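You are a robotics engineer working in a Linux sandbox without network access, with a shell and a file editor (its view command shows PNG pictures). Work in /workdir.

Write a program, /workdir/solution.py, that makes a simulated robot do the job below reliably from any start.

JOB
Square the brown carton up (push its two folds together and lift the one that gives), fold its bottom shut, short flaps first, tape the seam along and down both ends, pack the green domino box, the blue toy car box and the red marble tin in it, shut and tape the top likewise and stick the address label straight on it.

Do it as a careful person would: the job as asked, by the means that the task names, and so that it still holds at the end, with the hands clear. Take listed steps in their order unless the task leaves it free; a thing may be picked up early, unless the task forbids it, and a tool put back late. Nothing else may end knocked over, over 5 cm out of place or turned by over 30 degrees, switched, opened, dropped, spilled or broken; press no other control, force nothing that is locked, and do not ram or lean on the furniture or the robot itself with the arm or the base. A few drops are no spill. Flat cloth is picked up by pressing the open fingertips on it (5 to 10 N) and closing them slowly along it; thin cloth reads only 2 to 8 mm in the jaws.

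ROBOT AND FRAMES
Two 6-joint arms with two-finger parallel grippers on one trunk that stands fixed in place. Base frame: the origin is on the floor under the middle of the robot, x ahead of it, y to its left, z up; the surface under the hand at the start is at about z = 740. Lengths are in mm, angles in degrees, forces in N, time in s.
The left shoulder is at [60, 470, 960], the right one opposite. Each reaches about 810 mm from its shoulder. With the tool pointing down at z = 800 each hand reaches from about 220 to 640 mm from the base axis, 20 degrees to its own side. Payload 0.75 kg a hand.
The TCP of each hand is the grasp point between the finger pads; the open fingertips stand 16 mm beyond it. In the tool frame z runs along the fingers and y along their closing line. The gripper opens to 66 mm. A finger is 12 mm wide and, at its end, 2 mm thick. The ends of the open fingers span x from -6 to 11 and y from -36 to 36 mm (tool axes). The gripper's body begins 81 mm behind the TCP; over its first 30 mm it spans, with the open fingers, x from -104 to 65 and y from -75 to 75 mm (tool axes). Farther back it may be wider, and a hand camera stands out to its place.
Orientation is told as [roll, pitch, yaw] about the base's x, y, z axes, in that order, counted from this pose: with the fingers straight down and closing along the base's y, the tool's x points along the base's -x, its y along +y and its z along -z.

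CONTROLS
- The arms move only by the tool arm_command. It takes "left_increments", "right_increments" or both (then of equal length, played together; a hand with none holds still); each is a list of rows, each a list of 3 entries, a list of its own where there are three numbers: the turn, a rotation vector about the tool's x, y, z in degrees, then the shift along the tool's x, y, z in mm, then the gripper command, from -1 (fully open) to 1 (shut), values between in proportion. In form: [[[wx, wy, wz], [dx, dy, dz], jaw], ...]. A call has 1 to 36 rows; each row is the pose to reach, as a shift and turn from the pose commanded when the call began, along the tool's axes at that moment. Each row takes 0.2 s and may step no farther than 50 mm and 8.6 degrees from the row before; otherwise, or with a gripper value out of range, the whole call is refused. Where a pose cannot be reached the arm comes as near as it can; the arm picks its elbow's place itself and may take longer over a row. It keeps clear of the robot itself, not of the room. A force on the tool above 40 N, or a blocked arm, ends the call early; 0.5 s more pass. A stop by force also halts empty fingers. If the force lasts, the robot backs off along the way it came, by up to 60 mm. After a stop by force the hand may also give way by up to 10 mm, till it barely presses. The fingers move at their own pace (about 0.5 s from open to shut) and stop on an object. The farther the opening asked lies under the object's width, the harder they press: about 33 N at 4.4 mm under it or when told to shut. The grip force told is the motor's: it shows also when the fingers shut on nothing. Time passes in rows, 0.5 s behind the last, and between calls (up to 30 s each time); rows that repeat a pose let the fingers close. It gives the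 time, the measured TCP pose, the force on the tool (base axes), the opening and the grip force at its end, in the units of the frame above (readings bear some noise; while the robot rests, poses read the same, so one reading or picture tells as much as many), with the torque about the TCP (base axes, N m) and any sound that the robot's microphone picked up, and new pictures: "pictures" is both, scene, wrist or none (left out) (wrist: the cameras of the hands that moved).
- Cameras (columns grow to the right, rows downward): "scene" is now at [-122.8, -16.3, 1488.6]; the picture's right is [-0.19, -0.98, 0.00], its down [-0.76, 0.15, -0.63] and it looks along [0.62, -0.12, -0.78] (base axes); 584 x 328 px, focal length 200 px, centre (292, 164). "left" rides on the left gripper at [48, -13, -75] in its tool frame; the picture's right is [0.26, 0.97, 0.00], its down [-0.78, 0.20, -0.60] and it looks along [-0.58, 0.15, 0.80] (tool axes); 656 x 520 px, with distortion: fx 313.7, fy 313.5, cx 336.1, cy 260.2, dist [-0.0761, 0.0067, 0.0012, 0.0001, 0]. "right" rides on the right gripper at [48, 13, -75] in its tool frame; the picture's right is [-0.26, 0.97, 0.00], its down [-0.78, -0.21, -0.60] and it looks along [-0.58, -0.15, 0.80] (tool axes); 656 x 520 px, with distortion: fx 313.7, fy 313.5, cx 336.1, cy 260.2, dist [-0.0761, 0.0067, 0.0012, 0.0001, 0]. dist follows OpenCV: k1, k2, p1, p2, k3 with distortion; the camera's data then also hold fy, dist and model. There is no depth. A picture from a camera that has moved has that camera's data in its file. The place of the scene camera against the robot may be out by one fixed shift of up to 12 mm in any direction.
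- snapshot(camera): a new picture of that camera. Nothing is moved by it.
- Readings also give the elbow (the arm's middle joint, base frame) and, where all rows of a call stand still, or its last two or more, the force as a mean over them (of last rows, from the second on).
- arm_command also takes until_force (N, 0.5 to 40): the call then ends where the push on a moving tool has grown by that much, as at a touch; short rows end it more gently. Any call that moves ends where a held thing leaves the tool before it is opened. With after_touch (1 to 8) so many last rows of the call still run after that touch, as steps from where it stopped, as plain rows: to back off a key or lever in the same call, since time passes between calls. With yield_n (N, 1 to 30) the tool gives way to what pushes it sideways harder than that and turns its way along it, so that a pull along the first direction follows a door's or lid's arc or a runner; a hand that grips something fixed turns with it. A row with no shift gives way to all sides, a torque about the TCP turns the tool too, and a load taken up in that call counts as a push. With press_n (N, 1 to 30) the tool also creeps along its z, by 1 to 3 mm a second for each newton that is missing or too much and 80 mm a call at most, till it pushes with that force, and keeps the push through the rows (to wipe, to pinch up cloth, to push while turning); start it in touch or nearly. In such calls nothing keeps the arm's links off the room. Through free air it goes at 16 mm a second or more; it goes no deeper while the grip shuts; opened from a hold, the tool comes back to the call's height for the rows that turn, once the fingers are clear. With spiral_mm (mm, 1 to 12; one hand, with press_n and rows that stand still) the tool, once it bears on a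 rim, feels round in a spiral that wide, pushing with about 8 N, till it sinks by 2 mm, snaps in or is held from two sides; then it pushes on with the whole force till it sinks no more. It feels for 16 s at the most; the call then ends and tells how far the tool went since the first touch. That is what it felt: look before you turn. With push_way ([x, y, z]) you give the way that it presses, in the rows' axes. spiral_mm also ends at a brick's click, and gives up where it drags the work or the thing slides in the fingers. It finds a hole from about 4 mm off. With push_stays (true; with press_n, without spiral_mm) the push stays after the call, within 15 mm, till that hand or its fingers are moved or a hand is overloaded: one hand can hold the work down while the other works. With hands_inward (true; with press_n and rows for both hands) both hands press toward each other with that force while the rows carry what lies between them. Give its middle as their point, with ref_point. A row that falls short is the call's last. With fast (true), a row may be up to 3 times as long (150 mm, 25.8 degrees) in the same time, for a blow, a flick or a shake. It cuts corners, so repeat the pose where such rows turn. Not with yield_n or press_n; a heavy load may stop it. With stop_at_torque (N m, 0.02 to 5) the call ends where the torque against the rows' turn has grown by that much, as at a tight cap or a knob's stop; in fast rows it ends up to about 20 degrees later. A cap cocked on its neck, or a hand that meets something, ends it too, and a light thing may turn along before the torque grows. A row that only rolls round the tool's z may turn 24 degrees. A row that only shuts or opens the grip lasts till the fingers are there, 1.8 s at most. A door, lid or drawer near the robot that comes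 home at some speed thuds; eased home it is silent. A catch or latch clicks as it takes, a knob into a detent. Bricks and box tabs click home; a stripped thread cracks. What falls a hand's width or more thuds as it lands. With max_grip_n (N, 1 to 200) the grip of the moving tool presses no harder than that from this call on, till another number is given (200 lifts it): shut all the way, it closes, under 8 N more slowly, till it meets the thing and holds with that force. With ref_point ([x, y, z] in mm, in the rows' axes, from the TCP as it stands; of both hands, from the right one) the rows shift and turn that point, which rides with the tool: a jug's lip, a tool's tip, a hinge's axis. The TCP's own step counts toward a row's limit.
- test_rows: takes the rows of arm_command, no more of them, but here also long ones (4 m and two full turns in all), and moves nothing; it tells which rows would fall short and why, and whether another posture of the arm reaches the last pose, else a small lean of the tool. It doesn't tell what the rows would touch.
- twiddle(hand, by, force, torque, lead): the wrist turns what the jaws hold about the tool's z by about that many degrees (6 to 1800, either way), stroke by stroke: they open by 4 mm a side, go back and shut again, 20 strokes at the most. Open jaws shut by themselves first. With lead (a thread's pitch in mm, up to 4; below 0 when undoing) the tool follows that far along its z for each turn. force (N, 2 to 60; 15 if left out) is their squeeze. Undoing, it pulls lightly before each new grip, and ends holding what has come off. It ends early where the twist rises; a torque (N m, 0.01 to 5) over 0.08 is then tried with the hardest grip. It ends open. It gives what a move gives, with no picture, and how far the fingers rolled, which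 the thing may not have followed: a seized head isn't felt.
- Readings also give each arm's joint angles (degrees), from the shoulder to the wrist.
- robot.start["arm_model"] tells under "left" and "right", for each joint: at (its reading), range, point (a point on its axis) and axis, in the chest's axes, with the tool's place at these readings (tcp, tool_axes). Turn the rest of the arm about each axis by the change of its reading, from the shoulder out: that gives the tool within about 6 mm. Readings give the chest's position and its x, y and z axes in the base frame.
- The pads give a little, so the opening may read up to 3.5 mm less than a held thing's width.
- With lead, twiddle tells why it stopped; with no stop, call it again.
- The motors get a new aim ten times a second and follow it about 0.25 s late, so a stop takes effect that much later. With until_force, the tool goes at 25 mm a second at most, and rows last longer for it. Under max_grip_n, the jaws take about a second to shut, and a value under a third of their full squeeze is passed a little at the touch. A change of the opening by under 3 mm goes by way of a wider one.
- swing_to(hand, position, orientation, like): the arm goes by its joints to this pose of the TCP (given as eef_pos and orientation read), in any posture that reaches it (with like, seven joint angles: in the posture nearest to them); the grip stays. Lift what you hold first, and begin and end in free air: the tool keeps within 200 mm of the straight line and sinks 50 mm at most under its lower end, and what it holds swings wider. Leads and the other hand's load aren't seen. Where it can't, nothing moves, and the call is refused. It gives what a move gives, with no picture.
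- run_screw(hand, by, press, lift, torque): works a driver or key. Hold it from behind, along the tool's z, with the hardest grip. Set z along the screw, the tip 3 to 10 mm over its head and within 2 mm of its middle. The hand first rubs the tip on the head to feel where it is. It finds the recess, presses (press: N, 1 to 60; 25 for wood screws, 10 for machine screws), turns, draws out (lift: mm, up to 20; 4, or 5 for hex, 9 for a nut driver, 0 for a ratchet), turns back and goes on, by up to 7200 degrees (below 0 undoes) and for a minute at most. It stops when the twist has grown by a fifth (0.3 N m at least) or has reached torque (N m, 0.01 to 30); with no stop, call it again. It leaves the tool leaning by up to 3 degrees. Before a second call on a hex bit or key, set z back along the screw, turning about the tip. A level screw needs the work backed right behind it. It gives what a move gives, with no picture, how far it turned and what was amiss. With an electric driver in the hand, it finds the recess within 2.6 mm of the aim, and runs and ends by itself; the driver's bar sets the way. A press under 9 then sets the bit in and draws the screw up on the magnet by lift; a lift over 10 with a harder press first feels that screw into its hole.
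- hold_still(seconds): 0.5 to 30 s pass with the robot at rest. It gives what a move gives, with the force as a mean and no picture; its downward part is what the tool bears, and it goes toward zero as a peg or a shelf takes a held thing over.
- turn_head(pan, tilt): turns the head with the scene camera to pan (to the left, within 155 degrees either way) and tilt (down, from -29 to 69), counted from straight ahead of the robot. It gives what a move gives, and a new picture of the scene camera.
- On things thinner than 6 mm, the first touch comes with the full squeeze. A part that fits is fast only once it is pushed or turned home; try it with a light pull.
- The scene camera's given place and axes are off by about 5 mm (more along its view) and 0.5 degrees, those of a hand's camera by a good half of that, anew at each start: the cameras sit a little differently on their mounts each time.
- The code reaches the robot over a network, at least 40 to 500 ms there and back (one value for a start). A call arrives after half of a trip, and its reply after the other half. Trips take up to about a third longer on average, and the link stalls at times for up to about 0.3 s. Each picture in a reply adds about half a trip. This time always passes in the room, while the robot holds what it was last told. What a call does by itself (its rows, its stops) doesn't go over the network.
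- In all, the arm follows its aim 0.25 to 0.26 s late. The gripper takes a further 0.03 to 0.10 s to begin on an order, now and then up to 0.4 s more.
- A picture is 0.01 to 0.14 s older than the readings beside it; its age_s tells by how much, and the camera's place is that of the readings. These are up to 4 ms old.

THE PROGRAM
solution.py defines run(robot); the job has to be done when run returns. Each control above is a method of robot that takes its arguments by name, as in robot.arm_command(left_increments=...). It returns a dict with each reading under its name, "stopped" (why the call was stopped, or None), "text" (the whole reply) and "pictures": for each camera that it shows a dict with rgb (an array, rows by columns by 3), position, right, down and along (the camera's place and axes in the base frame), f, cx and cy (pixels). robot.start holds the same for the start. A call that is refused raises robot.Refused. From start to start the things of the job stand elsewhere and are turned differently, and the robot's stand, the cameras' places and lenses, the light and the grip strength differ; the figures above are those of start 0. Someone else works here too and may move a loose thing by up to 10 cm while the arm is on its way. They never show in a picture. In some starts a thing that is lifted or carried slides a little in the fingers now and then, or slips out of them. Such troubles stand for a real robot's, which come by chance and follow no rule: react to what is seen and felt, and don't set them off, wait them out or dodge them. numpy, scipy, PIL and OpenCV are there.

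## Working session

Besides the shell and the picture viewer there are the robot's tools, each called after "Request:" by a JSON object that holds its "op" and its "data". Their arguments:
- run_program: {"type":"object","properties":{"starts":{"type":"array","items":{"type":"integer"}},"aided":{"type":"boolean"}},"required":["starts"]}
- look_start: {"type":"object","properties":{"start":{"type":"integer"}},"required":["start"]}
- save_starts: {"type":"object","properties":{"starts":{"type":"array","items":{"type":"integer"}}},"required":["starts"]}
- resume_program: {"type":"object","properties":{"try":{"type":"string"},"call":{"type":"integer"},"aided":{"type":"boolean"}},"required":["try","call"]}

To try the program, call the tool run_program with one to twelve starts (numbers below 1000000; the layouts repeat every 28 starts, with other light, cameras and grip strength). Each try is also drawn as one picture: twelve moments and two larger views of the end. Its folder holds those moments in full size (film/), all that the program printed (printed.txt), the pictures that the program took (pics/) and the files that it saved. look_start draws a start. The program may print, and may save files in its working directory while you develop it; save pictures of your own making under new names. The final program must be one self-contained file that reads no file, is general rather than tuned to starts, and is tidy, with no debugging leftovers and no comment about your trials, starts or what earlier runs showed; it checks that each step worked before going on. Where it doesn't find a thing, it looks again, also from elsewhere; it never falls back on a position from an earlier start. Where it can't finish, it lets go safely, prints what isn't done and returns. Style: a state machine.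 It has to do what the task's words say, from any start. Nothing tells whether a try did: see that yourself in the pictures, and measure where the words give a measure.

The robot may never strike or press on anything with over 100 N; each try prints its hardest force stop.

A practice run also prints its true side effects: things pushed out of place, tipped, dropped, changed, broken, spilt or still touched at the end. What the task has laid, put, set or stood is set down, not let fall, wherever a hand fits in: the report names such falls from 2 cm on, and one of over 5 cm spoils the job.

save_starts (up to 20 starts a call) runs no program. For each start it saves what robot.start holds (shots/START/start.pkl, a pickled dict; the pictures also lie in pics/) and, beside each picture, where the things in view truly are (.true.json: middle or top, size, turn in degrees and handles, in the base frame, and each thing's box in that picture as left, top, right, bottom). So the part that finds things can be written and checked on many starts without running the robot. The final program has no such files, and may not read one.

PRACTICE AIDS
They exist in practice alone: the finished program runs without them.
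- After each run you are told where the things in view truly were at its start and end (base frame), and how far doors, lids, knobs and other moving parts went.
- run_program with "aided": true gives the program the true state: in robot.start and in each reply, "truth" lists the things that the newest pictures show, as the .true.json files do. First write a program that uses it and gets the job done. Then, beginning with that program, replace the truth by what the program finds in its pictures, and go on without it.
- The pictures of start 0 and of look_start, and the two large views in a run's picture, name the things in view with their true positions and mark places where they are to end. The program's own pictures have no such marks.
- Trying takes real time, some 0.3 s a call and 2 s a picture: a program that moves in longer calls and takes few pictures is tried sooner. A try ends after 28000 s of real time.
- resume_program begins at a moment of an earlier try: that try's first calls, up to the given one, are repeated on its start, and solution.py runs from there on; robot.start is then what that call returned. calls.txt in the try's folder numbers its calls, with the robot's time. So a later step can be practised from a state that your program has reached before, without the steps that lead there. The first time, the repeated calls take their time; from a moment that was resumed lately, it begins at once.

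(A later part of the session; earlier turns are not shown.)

View /workdir/view/a.png

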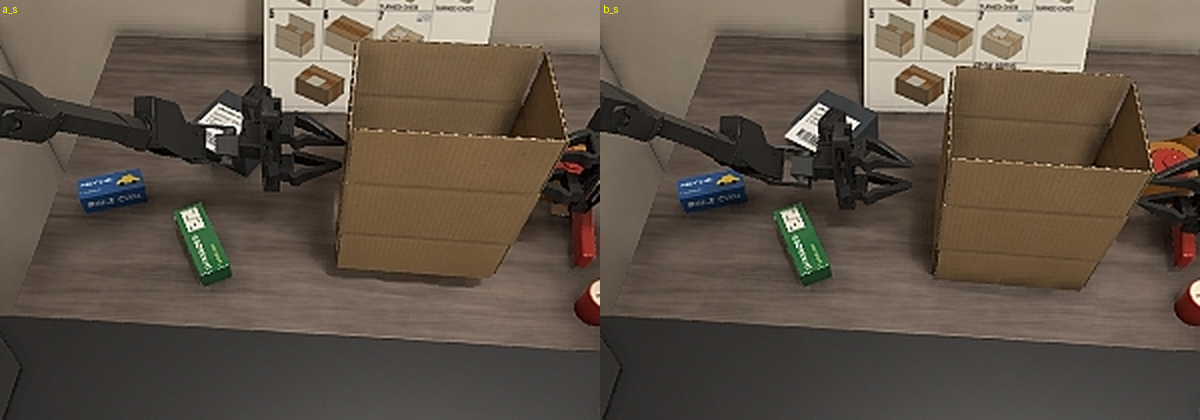

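```bash
cd /workdir; ls; ls src dev tools runs; wc -l src/* dev/* tools/*; cat src/a_geo.py
```

```text
L
__pycache__
dev
pics
runs
shots
solution.py
src
start0
tools
view
dev:
devlib.py
e1.py
e10.py
e2.py
e3.py
e4.py
e5.py
e6.py
e7.py
e8.py
e9.py
kin.py
lib0.py

runs:
003_start0
004_start0
004_start7
005_start7
006_start7
007_start7
008_start7
009_start7
010_start7
011_start7
012_start7
013_start7
014_start7
015_start7
016_start7
017_start7
018_start7
019_start7
020_start7
021_start7
022_start7
023_start7
024_start7
ba_0.pkl
ba_7.pkl

src:
a_geo.py
b_rig.py
c_cam.py

tools:
b2.py
ba.py
base.py
errs.py
last
mk
mont.py
t.py
t2.py
t3.py
t4.py
t5.py
  185 src/a_geo.py
  202 src/b_rig.py
   40 src/c_cam.py
   98 dev/devlib.py
   14 dev/e1.py
   22 dev/e10.py
   38 dev/e2.py
   28 dev/e3.py
   19 dev/e4.py
   25 dev/e5.py
   13 dev/e6.py
   25 dev/e7.py
   15 dev/e8.py
   33 dev/e9.py
   46 dev/kin.py
   64 dev/lib0.py
   31 tools/b2.py
   68 tools/ba.py
   41 tools/base.py
    6 tools/errs.py
    2 tools/last
   10 tools/mk
   18 tools/mont.py
   28 tools/t.py
   18 tools/t2.py
   40 tools/t3.py
   15 tools/t4.py
   23 tools/t5.py
 1167 total
import numpy as np
import cv2
from scipy import ndimage
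from scipy.optimize import least_squares
from scipy.spatial.transform import Rotation

# ---------------------------------------------------------------- geometry

TABLE = 740.0
UP = np.array([0.0, 0.0, 1.0])
TOOL_DOWN = np.diag([-1.0, 1.0, -1.0])


def V(*values):
    return np.array(values, float)


def norm(v):
    return float(np.linalg.norm(v))


def unit(v):
    return np.asarray(v, float) / norm(v)


def wrap(angle, period=360.0):
    return (angle + period / 2) % period - period / 2


def sind(angle):
    return np.sin(np.radians(angle))


def cosd(angle):
    return np.cos(np.radians(angle))


def heading(v):
    return float(np.degrees(np.arctan2(v[1], v[0])))


def Rx(a):
    c, s = cosd(a), sind(a)
    return np.array([[1, 0, 0], [0, c, -s], [0, s, c]])


def Ry(a):
    c, s = cosd(a), sind(a)
    return np.array([[c, 0, s], [0, 1, 0], [-s, 0, c]])


def Rz(a):
    c, s = cosd(a), sind(a)
    return np.array([[c, -s, 0], [s, c, 0], [0, 0, 1]])


def turn(vector):
    """Rotation matrix of a rotation vector in degrees."""
    return cv2.Rodrigues(np.radians(np.asarray(vector, float)))[0]


def turn_of(R):
    """Rotation vector, in degrees, of a rotation matrix."""
    return Rotation.from_matrix(R).as_rotvec(degrees=True)


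def from_rpy(angles):
    return Rz(angles[2]) @ Ry(angles[1]) @ Rx(angles[0]) @ TOOL_DOWN


def to_rpy(R):
    return Rotation.from_matrix(R @ TOOL_DOWN).as_euler("xyz", degrees=True)


def axes(z, x=None, y=None):
    """Axes with the given z, and with x or y as near as can be to the given one."""
    z = unit(z)
    if x is not None:
        y = np.cross(z, x)
    x = unit(np.cross(y, z))
    return np.column_stack([x, np.cross(z, x), z])


class Pose:
    """A rigid frame. pose @ other chains frames; pose.at(...) maps points out of it."""

    def __init__(self, p, R=None):
        self.p = np.array(p, float)
        self.R = np.eye(3) if R is None else np.array(R, float)

    def __matmul__(self, other):
        return Pose(self.p + self.R @ other.p, self.R @ other.R)

    def __add__(self, shift):
        return Pose(self.p + shift, self.R)

    def __sub__(self, shift):
        return Pose(self.p - shift, self.R)

    def inv(self):
        return Pose(-self.R.T @ self.p, self.R.T)

    def at(self, *point):
        return np.asarray(point[0] if len(point) == 1 else point, float) @ self.R.T + self.p

    def local(self, points):
        return (np.asarray(points, float) - self.p) @ self.R

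    def shifted(self, *shift):
        return Pose(self.at(*shift), self.R)

    def turned(self, vector, about):
        R = turn(vector)
        return Pose(about + R @ (self.p - about), R @ self.R)

    def blend(self, other, t):
        return Pose(self.p + t * (other.p - self.p), self.R @ turn(t * turn_of(self.R.T @ other.R)))

    def gap(self, other):
        return norm(self.p - other.p), norm(turn_of(self.R.T @ other.R))

    @property
    def yaw(self):
        return heading(self.R[:, 0])


class Trouble(Exception):
    """A step that did not work out."""


# ---------------------------------------------------------------- arm kinematics

SHOULDER = {"left": V(60, 470, 960), "right": V(60, -470, 960)}
SIDE = {"left": 1.0, "right": -1.0}
UPPER_ARM, ELBOW_KINK, FOREARM, HAND = 305.94, 11.31, 300.0, 199.8
JOINT_LOW = V(-175, -104, 2, -175, -105, -175)
JOINT_HIGH = V(175, 70, 178, 175, 126, 175)


def links(side, q):
    """Elbow, wrist centre and tool pose at the given joint angles."""
    s = -SIDE[side]
    waist = Rz(s * q[0])
    elbow = SHOULDER[side] + UPPER_ARM * (waist @ Ry(q[1] + ELBOW_KINK))[:, 2]
    forearm = waist @ Ry(q[1] + q[2])
    wrist = elbow + FOREARM * forearm[:, 2]
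    R = forearm @ Rz(s * q[3]) @ Ry(q[4]) @ Rz(s * q[5])
    return elbow, wrist, Pose(wrist + HAND * R[:, 2], R)


def forward(side, q):
    return links(side, q)[2]


def levers(side, q):
    """How the TCP moves, in metres a radian, with each joint (one row a joint)."""
    here = forward(side, q).p
    return np.array([forward(side, q + 0.01 * row).p - here for row in np.eye(6)]) / np.radians(10)


def postures(side, pose):
    """The two sets of joint angles that give a tool pose (none if it is too far)."""
    s = -SIDE[side]
    w = pose.p - HAND * pose.R[:, 2] - SHOULDER[side]
    d = norm(w)
    if not 60 < d < UPPER_ARM + FOREARM - 0.3:
        return []
    lean = np.degrees(np.arctan2(np.hypot(w[0], w[1]), w[2]))
    q2 = lean - ELBOW_KINK - np.degrees(np.arccos((UPPER_ARM**2 + d * d - FOREARM**2) / (2 * UPPER_ARM * d)))
    q3 = lean - q2 + np.degrees(np.arccos((FOREARM**2 + d * d - UPPER_ARM**2) / (2 * FOREARM * d)))
    M = (Rz(heading(w)) @ Ry(q2 + q3)).T @ pose.R
    q4, q6 = heading(M[:, 2]), heading([-M[2, 0], M[2, 1]])
    q5 = np.degrees(np.arccos(np.clip(M[2, 2], -1, 1)))
    return [V(s * heading(w), q2, q3, s * wrap(q4 + flip), sign * q5, s * wrap(q6 + flip))
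            for flip, sign in ((0, 1), (180, -1))]


def nearest_posture(side, pose, near):
    options = [near + wrap(q - near) for q in postures(side, pose)]
    return min(options, key=lambda q: norm(q - near)) if options else None


def slack(q):
    """Degrees left to the nearest joint limit; a nearly straight elbow counts as one."""
    return float(min(np.min(q - JOINT_LOW), np.min(JOINT_HIGH - q), q[2] - 22))
```

```bash
cd /workdir; cat src/b_rig.py src/c_cam.py; cat dev/devlib.py
```

```text
# ---------------------------------------------------------------- moving the arms

OPEN, SHUT = -1.0, 1.0


def jaw_for(gap):
    return float(np.clip(1 - gap / 33.0, OPEN, SHUT))


class Arm:
    """One arm. All poses and joint angles are true ones, that is readings plus offsets."""

    SOFTNESS = V(0.33, 0.21, 0.2, 0.72, 0.3, 2.0)    # degrees that each joint gives per N m

    def __init__(self, side):
        self.side = side
        self.offsets = np.zeros(6)      # true joint angles less the motors' readings
        self.mount = None               # the hand camera in the tool frame
        self.q_read = None
        self.aim = None                 # pose last commanded, as the motors count
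        self.q_goal = None              # joint angles last asked for
        self.play = np.zeros(6)         # the way each joint last moved, -1 to 1
        self.trim = np.zeros(6)         # lag that the friction model leaves over
        self.push = np.zeros(3)         # force that the tool is to exert
        self.jaw = OPEN
        self.force = np.zeros(3)
        self.gap = 66.0

    def read(self, reply):
        self.q_read = np.delete(V(*reply[self.side + "_joint angles"]), 2)
        self.as_read = Pose(reply[self.side + "_eef_pos"], from_rpy(reply[self.side + "_orientation"]))
        self.force = V(*reply[self.side + "_ft_force"])
        self.torque = V(*reply[self.side + "_torque"])
        self.gap = reply[self.side + "_finger_gap"]

    @property
    def q(self):
        return self.q_read + self.offsets

    @property
    def pose(self):
        return forward(self.side, self.q)

    @property
    def goal(self):
        return forward(self.side, self.q_goal)

    def lag(self, q, play):
        """How far the joints rest from their command, through weight and friction."""
        elbow, wrist, tool = links(self.side, q)
        out = Rz(-SIDE[self.side] * q[0])[:, 0]
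        e, w, t = ((p - SHOULDER[self.side]) @ out / 1000 for p in (elbow, wrist, tool.p))
        load = 9.81 * (0.92 * e + 0.87 * w + 0.3 * t)
        sag = V(0, 0.21 * load, 0.3, 0, 0, 0)
        friction = V(0.2, 0.7 + 0.055 * load, 0.45, 0.25, 0.45, 0.3)
        return sag - friction * play + self.trim

    def command_for(self, q, play, push=None):
        give = 0 if push is None or not push.any() else self.SOFTNESS * (levers(self.side, q) @ push)
        return forward(self.side, q - self.offsets - self.lag(q, play) + give)

    def solve(self, pose, near=None):
        q = nearest_posture(self.side, pose, self.q_goal if near is None else near)
        if q is None or slack(q) < 0:
            raise Trouble("the %s hand cannot reach %s" % (self.side, np.round(pose.p)))
        return q


class Rig:
    """Both arms, and the calls that move them."""

    ROW_MM, ROW_DEG, ROWS = 49.0, 8.4, 36

    def __init__(self, robot):
        self.robot = robot
        self.left, self.right = self.arms = Arm("left"), Arm("right")
        self.calls = 0
        self.take(robot.start)
        for arm in self.arms:
            arm.aim, arm.q_goal = arm.as_read, arm.q

    def take(self, reply):
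        self.reply = reply
        for arm in self.arms:
            if arm.side + "_eef_pos" in reply:
                arm.read(reply)
        return reply

    def call(self, name, **arguments):
        self.calls += 1
        return self.take(getattr(self.robot, name)(**arguments))

    def swing(self, arm, q):
        """Go by the joints through free air. This also makes the commanded pose known exactly."""
        arm.play = np.clip((q - arm.q) / 0.5, -1, 1)
        arm.trim = np.zeros(6)
        aim = arm.command_for(q, arm.play)
        self.call("swing_to", hand=arm.side, position=aim.p.tolist(), orientation=to_rpy(aim.R).tolist(),
                  like=np.insert(q - arm.offsets, 2, 0).tolist())
        arm.aim, arm.q_goal = aim, np.array(q)

    def run(self, joints, jaws=None, push=None, **options):
        """Play lists of joint angles, one list for each moving arm, in step. True if not stopped."""
        count = max(len(qs) for qs in joints.values())
        state = {arm: (arm.aim, arm.q_goal, arm.play, arm.jaw) for arm in joints}
        rows = {arm: [] for arm in joints}
        for i in range(count):
            new, parts = {}, 1
            for arm, qs in joints.items():
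                aim, q, play, jaw = state[arm]
                q_new = qs[min(i, len(qs) - 1)]
                play = np.clip(play + (q_new - q) / 0.15, -1, 1)
                if jaws and arm in jaws:
                    jaw = jaws[arm][min(i, len(jaws[arm]) - 1)]
                force = arm.push + ((push or {}).get(arm, arm.push) - arm.push) * (i + 1) / count
                new[arm] = (arm.command_for(q_new, play, force), q_new, play, jaw)
                mm, deg = aim.gap(new[arm][0])
                parts = max(parts, int(np.ceil(max(mm / self.ROW_MM, deg / self.ROW_DEG))))
            for arm in joints:
                old = state[arm]
                for t in np.arange(1, parts + 1) / parts:
                    rows[arm].append((old[0].blend(new[arm][0], t), old[1] + t * (new[arm][1] - old[1])) + new[arm][2:])
            state = new
        for arm in push or ():
            arm.push = V(*push[arm])
        count = len(next(iter(rows.values())))
        size = int(np.ceil(count / np.ceil(count / self.ROWS)))
        for first in range(0, count, size):
            if not self.send({arm: r[first:first + size] for arm, r in rows.items()}, options):
                return False
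        return True

    def send(self, rows, options):
        arguments = dict(options, pictures="none")
        for arm, arm_rows in rows.items():
            steps = [(arm.aim.inv() @ row[0], row[3]) for row in arm_rows]
            arguments[arm.side + "_increments"] = [[turn_of(s.R).tolist(), s.p.tolist(), float(jaw)] for s, jaw in steps]
        reply = self.call("arm_command", **arguments)
        for arm, arm_rows in rows.items():
            if not reply["stopped"]:
                arm.aim, arm.q_goal, arm.play, arm.jaw = arm_rows[-1]
                continue
            # After a stop the command lies on the rows' line, as far along as the tool got.
            line = [(arm.aim, arm.q_goal, arm.play, arm.jaw)] + arm_rows
            points = [(a[0].blend(b[0], t), b) for a, b in zip(line, line[1:]) for t in np.linspace(0, 1, 11)]
            arm.aim, row = min(points, key=lambda c: np.dot(c[0].gap(arm.as_read), (1, 1)))
            arm.q_goal, arm.play, arm.jaw = arm.q, row[2], row[3]
        return not reply["stopped"]

    def move(self, paths, step=25.0, spin=6.0, hold=0, **options):
        """Move tools along straight lines through poses; paths maps each arm to its poses."""
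        paths = {arm: p if isinstance(p, list) else [p] for arm, p in paths.items()}
        now = {arm: arm.goal for arm in paths}
        joints = {arm: [] for arm in paths}
        for i in range(max(len(p) for p in paths.values())):
            ahead = {arm: p[min(i, len(p) - 1)] for arm, p in paths.items()}
            parts = max(1, *(int(np.ceil(max(np.divide(now[arm].gap(ahead[arm]), (step, spin))) - 1e-6)) for arm in paths))
            for arm in paths:
                for t in np.arange(1, parts + 1) / parts:
                    joints[arm].append(arm.solve(now[arm].blend(ahead[arm], t), joints[arm][-1] if joints[arm] else None))
            now = ahead
        return self.run({arm: qs + qs[-1:] * hold for arm, qs in joints.items()}, **options)

    def glide(self, targets, step=42.0, spin=7.5):
        """Move by the joints, evenly, through lists of joint angles."""
        targets = {arm: q if isinstance(q, list) else [q] for arm, q in targets.items()}
        joints = {}
        for arm, stops in targets.items():
            joints[arm], q = [], arm.q_goal
            for stop in stops:
                probe = [forward(arm.side, q + t * (stop - q)) for t in np.linspace(0, 1, 9)]
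                parts = max(max(np.divide(a.gap(b), (step, spin))) for a, b in zip(probe, probe[1:])) * 8
                parts = int(np.ceil(max(parts, np.abs(stop - q).max() / 10, 1)))
                joints[arm] += [q + t * (stop - q) for t in np.arange(1, parts + 1) / parts]
                q = stop
        return self.run(joints)

    def settle(self, *arms, within=1.0, tries=3):
        """Correct what is left between the goal and the reading. For free air only."""
        for _ in range(tries):
            off = [a for a in arms if a.pose.gap(a.goal)[0] > within or a.pose.gap(a.goal)[1] > 0.6 * within]
            if not off:
                return
            for arm in off:
                error = arm.q - arm.q_goal
                error[np.abs(error) < V(0.06, 0.06, 0.08, 0.15, 0.15, 0.25)] = 0
                reverse = (error * arm.play > 0) & (np.abs(error) > 0.15)
                arm.play = np.where(reverse, -np.sign(error), arm.play)
                arm.trim = np.clip(arm.trim + np.where(reverse, 0.4, 0.9) * error, -3, 3)
            self.run({arm: [arm.q_goal] for arm in off})

    def grip(self, jaws, rows=3, **options):
        self.run({arm: [arm.q_goal] * rows for arm in jaws}, {arm: [jaw] for arm, jaw in jaws.items()}, **options)

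    def picture(self, source):
        """A new picture of the scene camera or of an arm's camera, with its true place."""
        name = source if source == "scene" else source.side
        data = self.call("snapshot", camera=name)["pictures"][name]
        if source == "scene":
            return Camera(data, self.head @ Camera.told(data))
        return Camera(data, source.pose @ source.mount)

# ---------------------------------------------------------------- cameras


class Camera:
    """A picture together with the pose (x right, y down, z along) and lens that it was taken with."""

    def __init__(self, data, pose=None):
        self.rgb = np.asarray(data["rgb"])
        self.pose = pose or self.told(data)
        self.f = V(data["f"], data.get("fy", data["f"]))
        self.centre = V(data["cx"], data["cy"])
        self.dist = np.array(data.get("dist", np.zeros(5)), float)

    @staticmethod
    def told(data):
        return Pose(data["position"], axes(data["along"], x=data["right"]))

    def project(self, points):
        local = self.pose.local(points)
        depth = np.maximum(local[..., 2], 1.0)
        x, y = np.clip(local[..., 0] / depth, -2, 2), np.clip(local[..., 1] / depth, -2, 2)
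        k1, k2, p1, p2, k3 = self.dist
        r2 = x * x + y * y
        k = 1 + r2 * (k1 + r2 * (k2 + r2 * k3))
        return self.centre + self.f * np.stack([x * k + 2 * p1 * x * y + p2 * (r2 + 2 * x * x),
                                                y * k + p1 * (r2 + 2 * y * y) + 2 * p2 * x * y], -1)

    def normalised(self, pixels):
        K = np.array([[self.f[0], 0, self.centre[0]], [0, self.f[1], self.centre[1]], [0, 0, 1]])
        pixels = np.asarray(pixels, float).reshape(-1, 1, 2)
        return cv2.undistortPointsIter(pixels, K, self.dist, None, None, (3, 20, 1e-9))[:, 0]

    def rays(self, pixels):
        flat = self.normalised(pixels)
        return np.column_stack([flat, np.ones(len(flat))]) @ self.pose.R.T

    def on_level(self, pixels, z):
        rays = self.rays(pixels)
        return self.pose.p + rays * (z - self.pose.p[2]) / np.minimum(rays[:, 2:], -1e-3)

# ---- dev helpers
import pickle, base64, zlib
np.set_printoptions(precision=1, suppress=True, linewidth=200)
KNOWN = ('clock', 'left_', 'right_', 'chest', 'head pan', 'left joints', 'right joints', 'truth', 'stops so far')
_take = Rig.take
def take(self, reply):
    extra = [l for l in reply.get('text', '').split('\n') if l and l != 'taken' and not l.startswith(KNOWN)]
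    if extra: print('  #%d' % self.calls, ' | '.join(extra)[:260])
    return _take(self, reply)
Rig.take = take
def show(tag, *arms):
    for a in arms:
        print('%s #%d t%.0f %s' % (tag, G.calls, G.reply.get('clock', 0), a.side[0]), a.pose.p, 'e', a.pose.p - a.goal.p, turn_of(a.pose.R @ a.goal.R.T), 'q', a.q.round(), 'F', a.force, 'gap', a.gap)
PICS = []
def snap(src, tag):
    c = G.picture(src); name = '%s_%s' % (tag, (src if src == 'scene' else src.side)[0])
    cv2.imwrite(name + '.png', c.rgb[..., ::-1])
    meta = dict(p=c.pose.p, R=c.pose.R, f=c.f, centre=c.centre, dist=c.dist, truth=G.reply.get('truth'), arms={a.side: (a.q, a.gap) for a in G.arms})
    pickle.dump(meta, open(name + '.pk', 'wb'))
    return c
def truth(src='scene'):
    r = G.call('snapshot', camera=src); return {t['name'].replace('brown carton', 'c').strip(): t for t in r['truth']}
def angles(T): return ' '.join('%s=%.0f' % (''.join(w[0] for w in n.split()[1:] if w != 'flap'), t['now']) for n, t in sorted(T.items()) if 'now' in t and abs(t['now']) >= .5)
CAL = {7: {'left': ([0.55, 0.13, -0.08, -1.68, 0.49, -0.14], [0.17, 0.01, -0.05, -2.0, 2.72, -0.35]), 'right': ([1.86, 0.07, 0.18, -4.76, -0.85, -2.96], [-0.09, -0.1, -0.02, 3.57, 1.36, -3.7])},
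       0: {'left': ([0.59, -0.47, 0.48, 0.31, -3.11, -2.29], [-0.23, -0.14, 0.08, 1.51, -2.88, -5.06]), 'right': ([-0.62, -0.43, -0.04, -0.18, 1.15, 2.43], [-0.04, -0.16, 0.02, -2.14, -1.15, 1.74])}}
def devrig(robot, s):
    global G
    G = Rig(robot); G.head = Pose((0, 0, 0))
    for a in G.arms:
        off, cam = CAL[s][a.side]; m = a.as_read.inv() @ Camera.told(robot.start['pictures'][a.side])
        a.offsets = V(*off); a.mount = Pose(m.p + cam[3:], turn(cam[:3]) @ m.R); a.q_goal = a.q
    return G
def look_pose(arm, eye, target, spin):
    """tool pose that puts the camera at eye looking at target; spin turns about the view"""
    z = unit(np.subtract(target, eye))
    return Pose(eye, axes(z, x=V(0.01, 1, 0.013)) @ Rz(spin)) @ arm.mount.inv()
def best_look(arm, eye, target, zmin=790):
    best = None
    for spin in range(0, 360, 10):
        P = look_pose(arm, eye, target, spin)
        low = min(P.at(p)[2] for p in [(0, 40, 16), (0, -40, 16)] + [(x, y, -81) for x in (-104, 65) for y in (-75, 75)])
        for q in postures(arm.side, P)[:1]:
            if slack(q) > 4 and low > zmin and q[4] > 12:
                c = norm((q - V(20, 20, 90, 0, 70, 0)) * V(0, .3, .3, 1, .5, .5))
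                if best is None or c < best[0]: best = (c, q)
    return None if best is None else best[1]
def save_state(obj, tag):
    r = G.robot; G.robot = None; rep = G.reply; G.reply = None
    pickle.dump(obj, open('state_%s.pk' % tag, 'wb')); G.robot = r; G.reply = rep
    print('STATE', tag, 'at call', G.calls)
def done(): print(' ' * 2500)
import copy, traceback
HIST = {}
def plain(o):
    if isinstance(o, Pose): return ('Pose', o.p.copy(), o.R.copy())
    if isinstance(o, dict): return {k: plain(v) for k, v in o.items()}
    if isinstance(o, list): return [plain(v) for v in o]
    return copy.deepcopy(o)
def unplain(o):
    if isinstance(o, tuple) and len(o) == 3 and isinstance(o[0], str) and o[0] == 'Pose': return Pose(o[1], o[2])
    if isinstance(o, dict): return {k: unplain(v) for k, v in o.items()}
    if isinstance(o, list): return [unplain(v) for v in o]
    return o
MEM = {}
def remember():
    HIST[G.calls] = plain(dict(arms=[a.__dict__ for a in G.arms], head=getattr(G, 'head', None), mem=MEM, calls=G.calls))
_call = Rig.call
def call(self, name, **k):
    global G
    G = self; remember(); r = _call(self, name, **k)
    if 'clock' in r: self.clock = r['clock']
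    return r
Rig.call = call
def show(tag, *arms):
    for a in arms:
        print('%s #%d t%.0f %s' % (tag, G.calls, getattr(G, 'clock', 0), a.side[0]), a.pose.p, 'e', a.pose.p - a.goal.p, turn_of(a.pose.R @ a.goal.R.T), 'q', a.q.round().astype(int), 'F', a.force.round().astype(int), 'gap', a.gap)
def resumed(robot):
    global G
    S = unplain(pickle.loads(zlib.decompress(base64.b64decode(RESUME))))
    G = Rig.__new__(Rig); G.robot = robot; G.left, G.right = G.arms = Arm('left'), Arm('right'); G.calls = S['calls']; G.head = S['head']; G.reply = robot.start
    for a, d in zip(G.arms, S['arms']): a.__dict__.update(d)
    MEM.update(S['mem'])
    return G
def dev_run(robot):
    try: main(robot)
    except Exception: print(traceback.format_exc()[-900:])
    remember(); pickle.dump(HIST, open('hist.pk', 'wb')); done()
def tip(p, R): return Pose(np.array(p) - 16 * R[:, 2], R)

def tr(reply=None): return {t['name'].replace('brown carton', 'c').strip(): t for t in (reply or G.reply).get('truth', [])}
def cpose():
    T = tr(); return Pose(V(*T['c']['centre'][:2], 740), Rz(T['c']['yaw']))
def rep(tag):
    T = tr(); print(tag, '#%d' % G.calls, T['c']['centre'] if 'c' in T else '', [T['c'].get(k) for k in ('yaw', 'tilt')] if 'c' in T else '', angles(T))
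def goto(arm, P, up=0):
    qs = [q for q in postures(arm.side, P + V(0, 0, up)) if slack(q) > 2]
    return min(qs, key=lambda q: norm(q - arm.q_goal))
```

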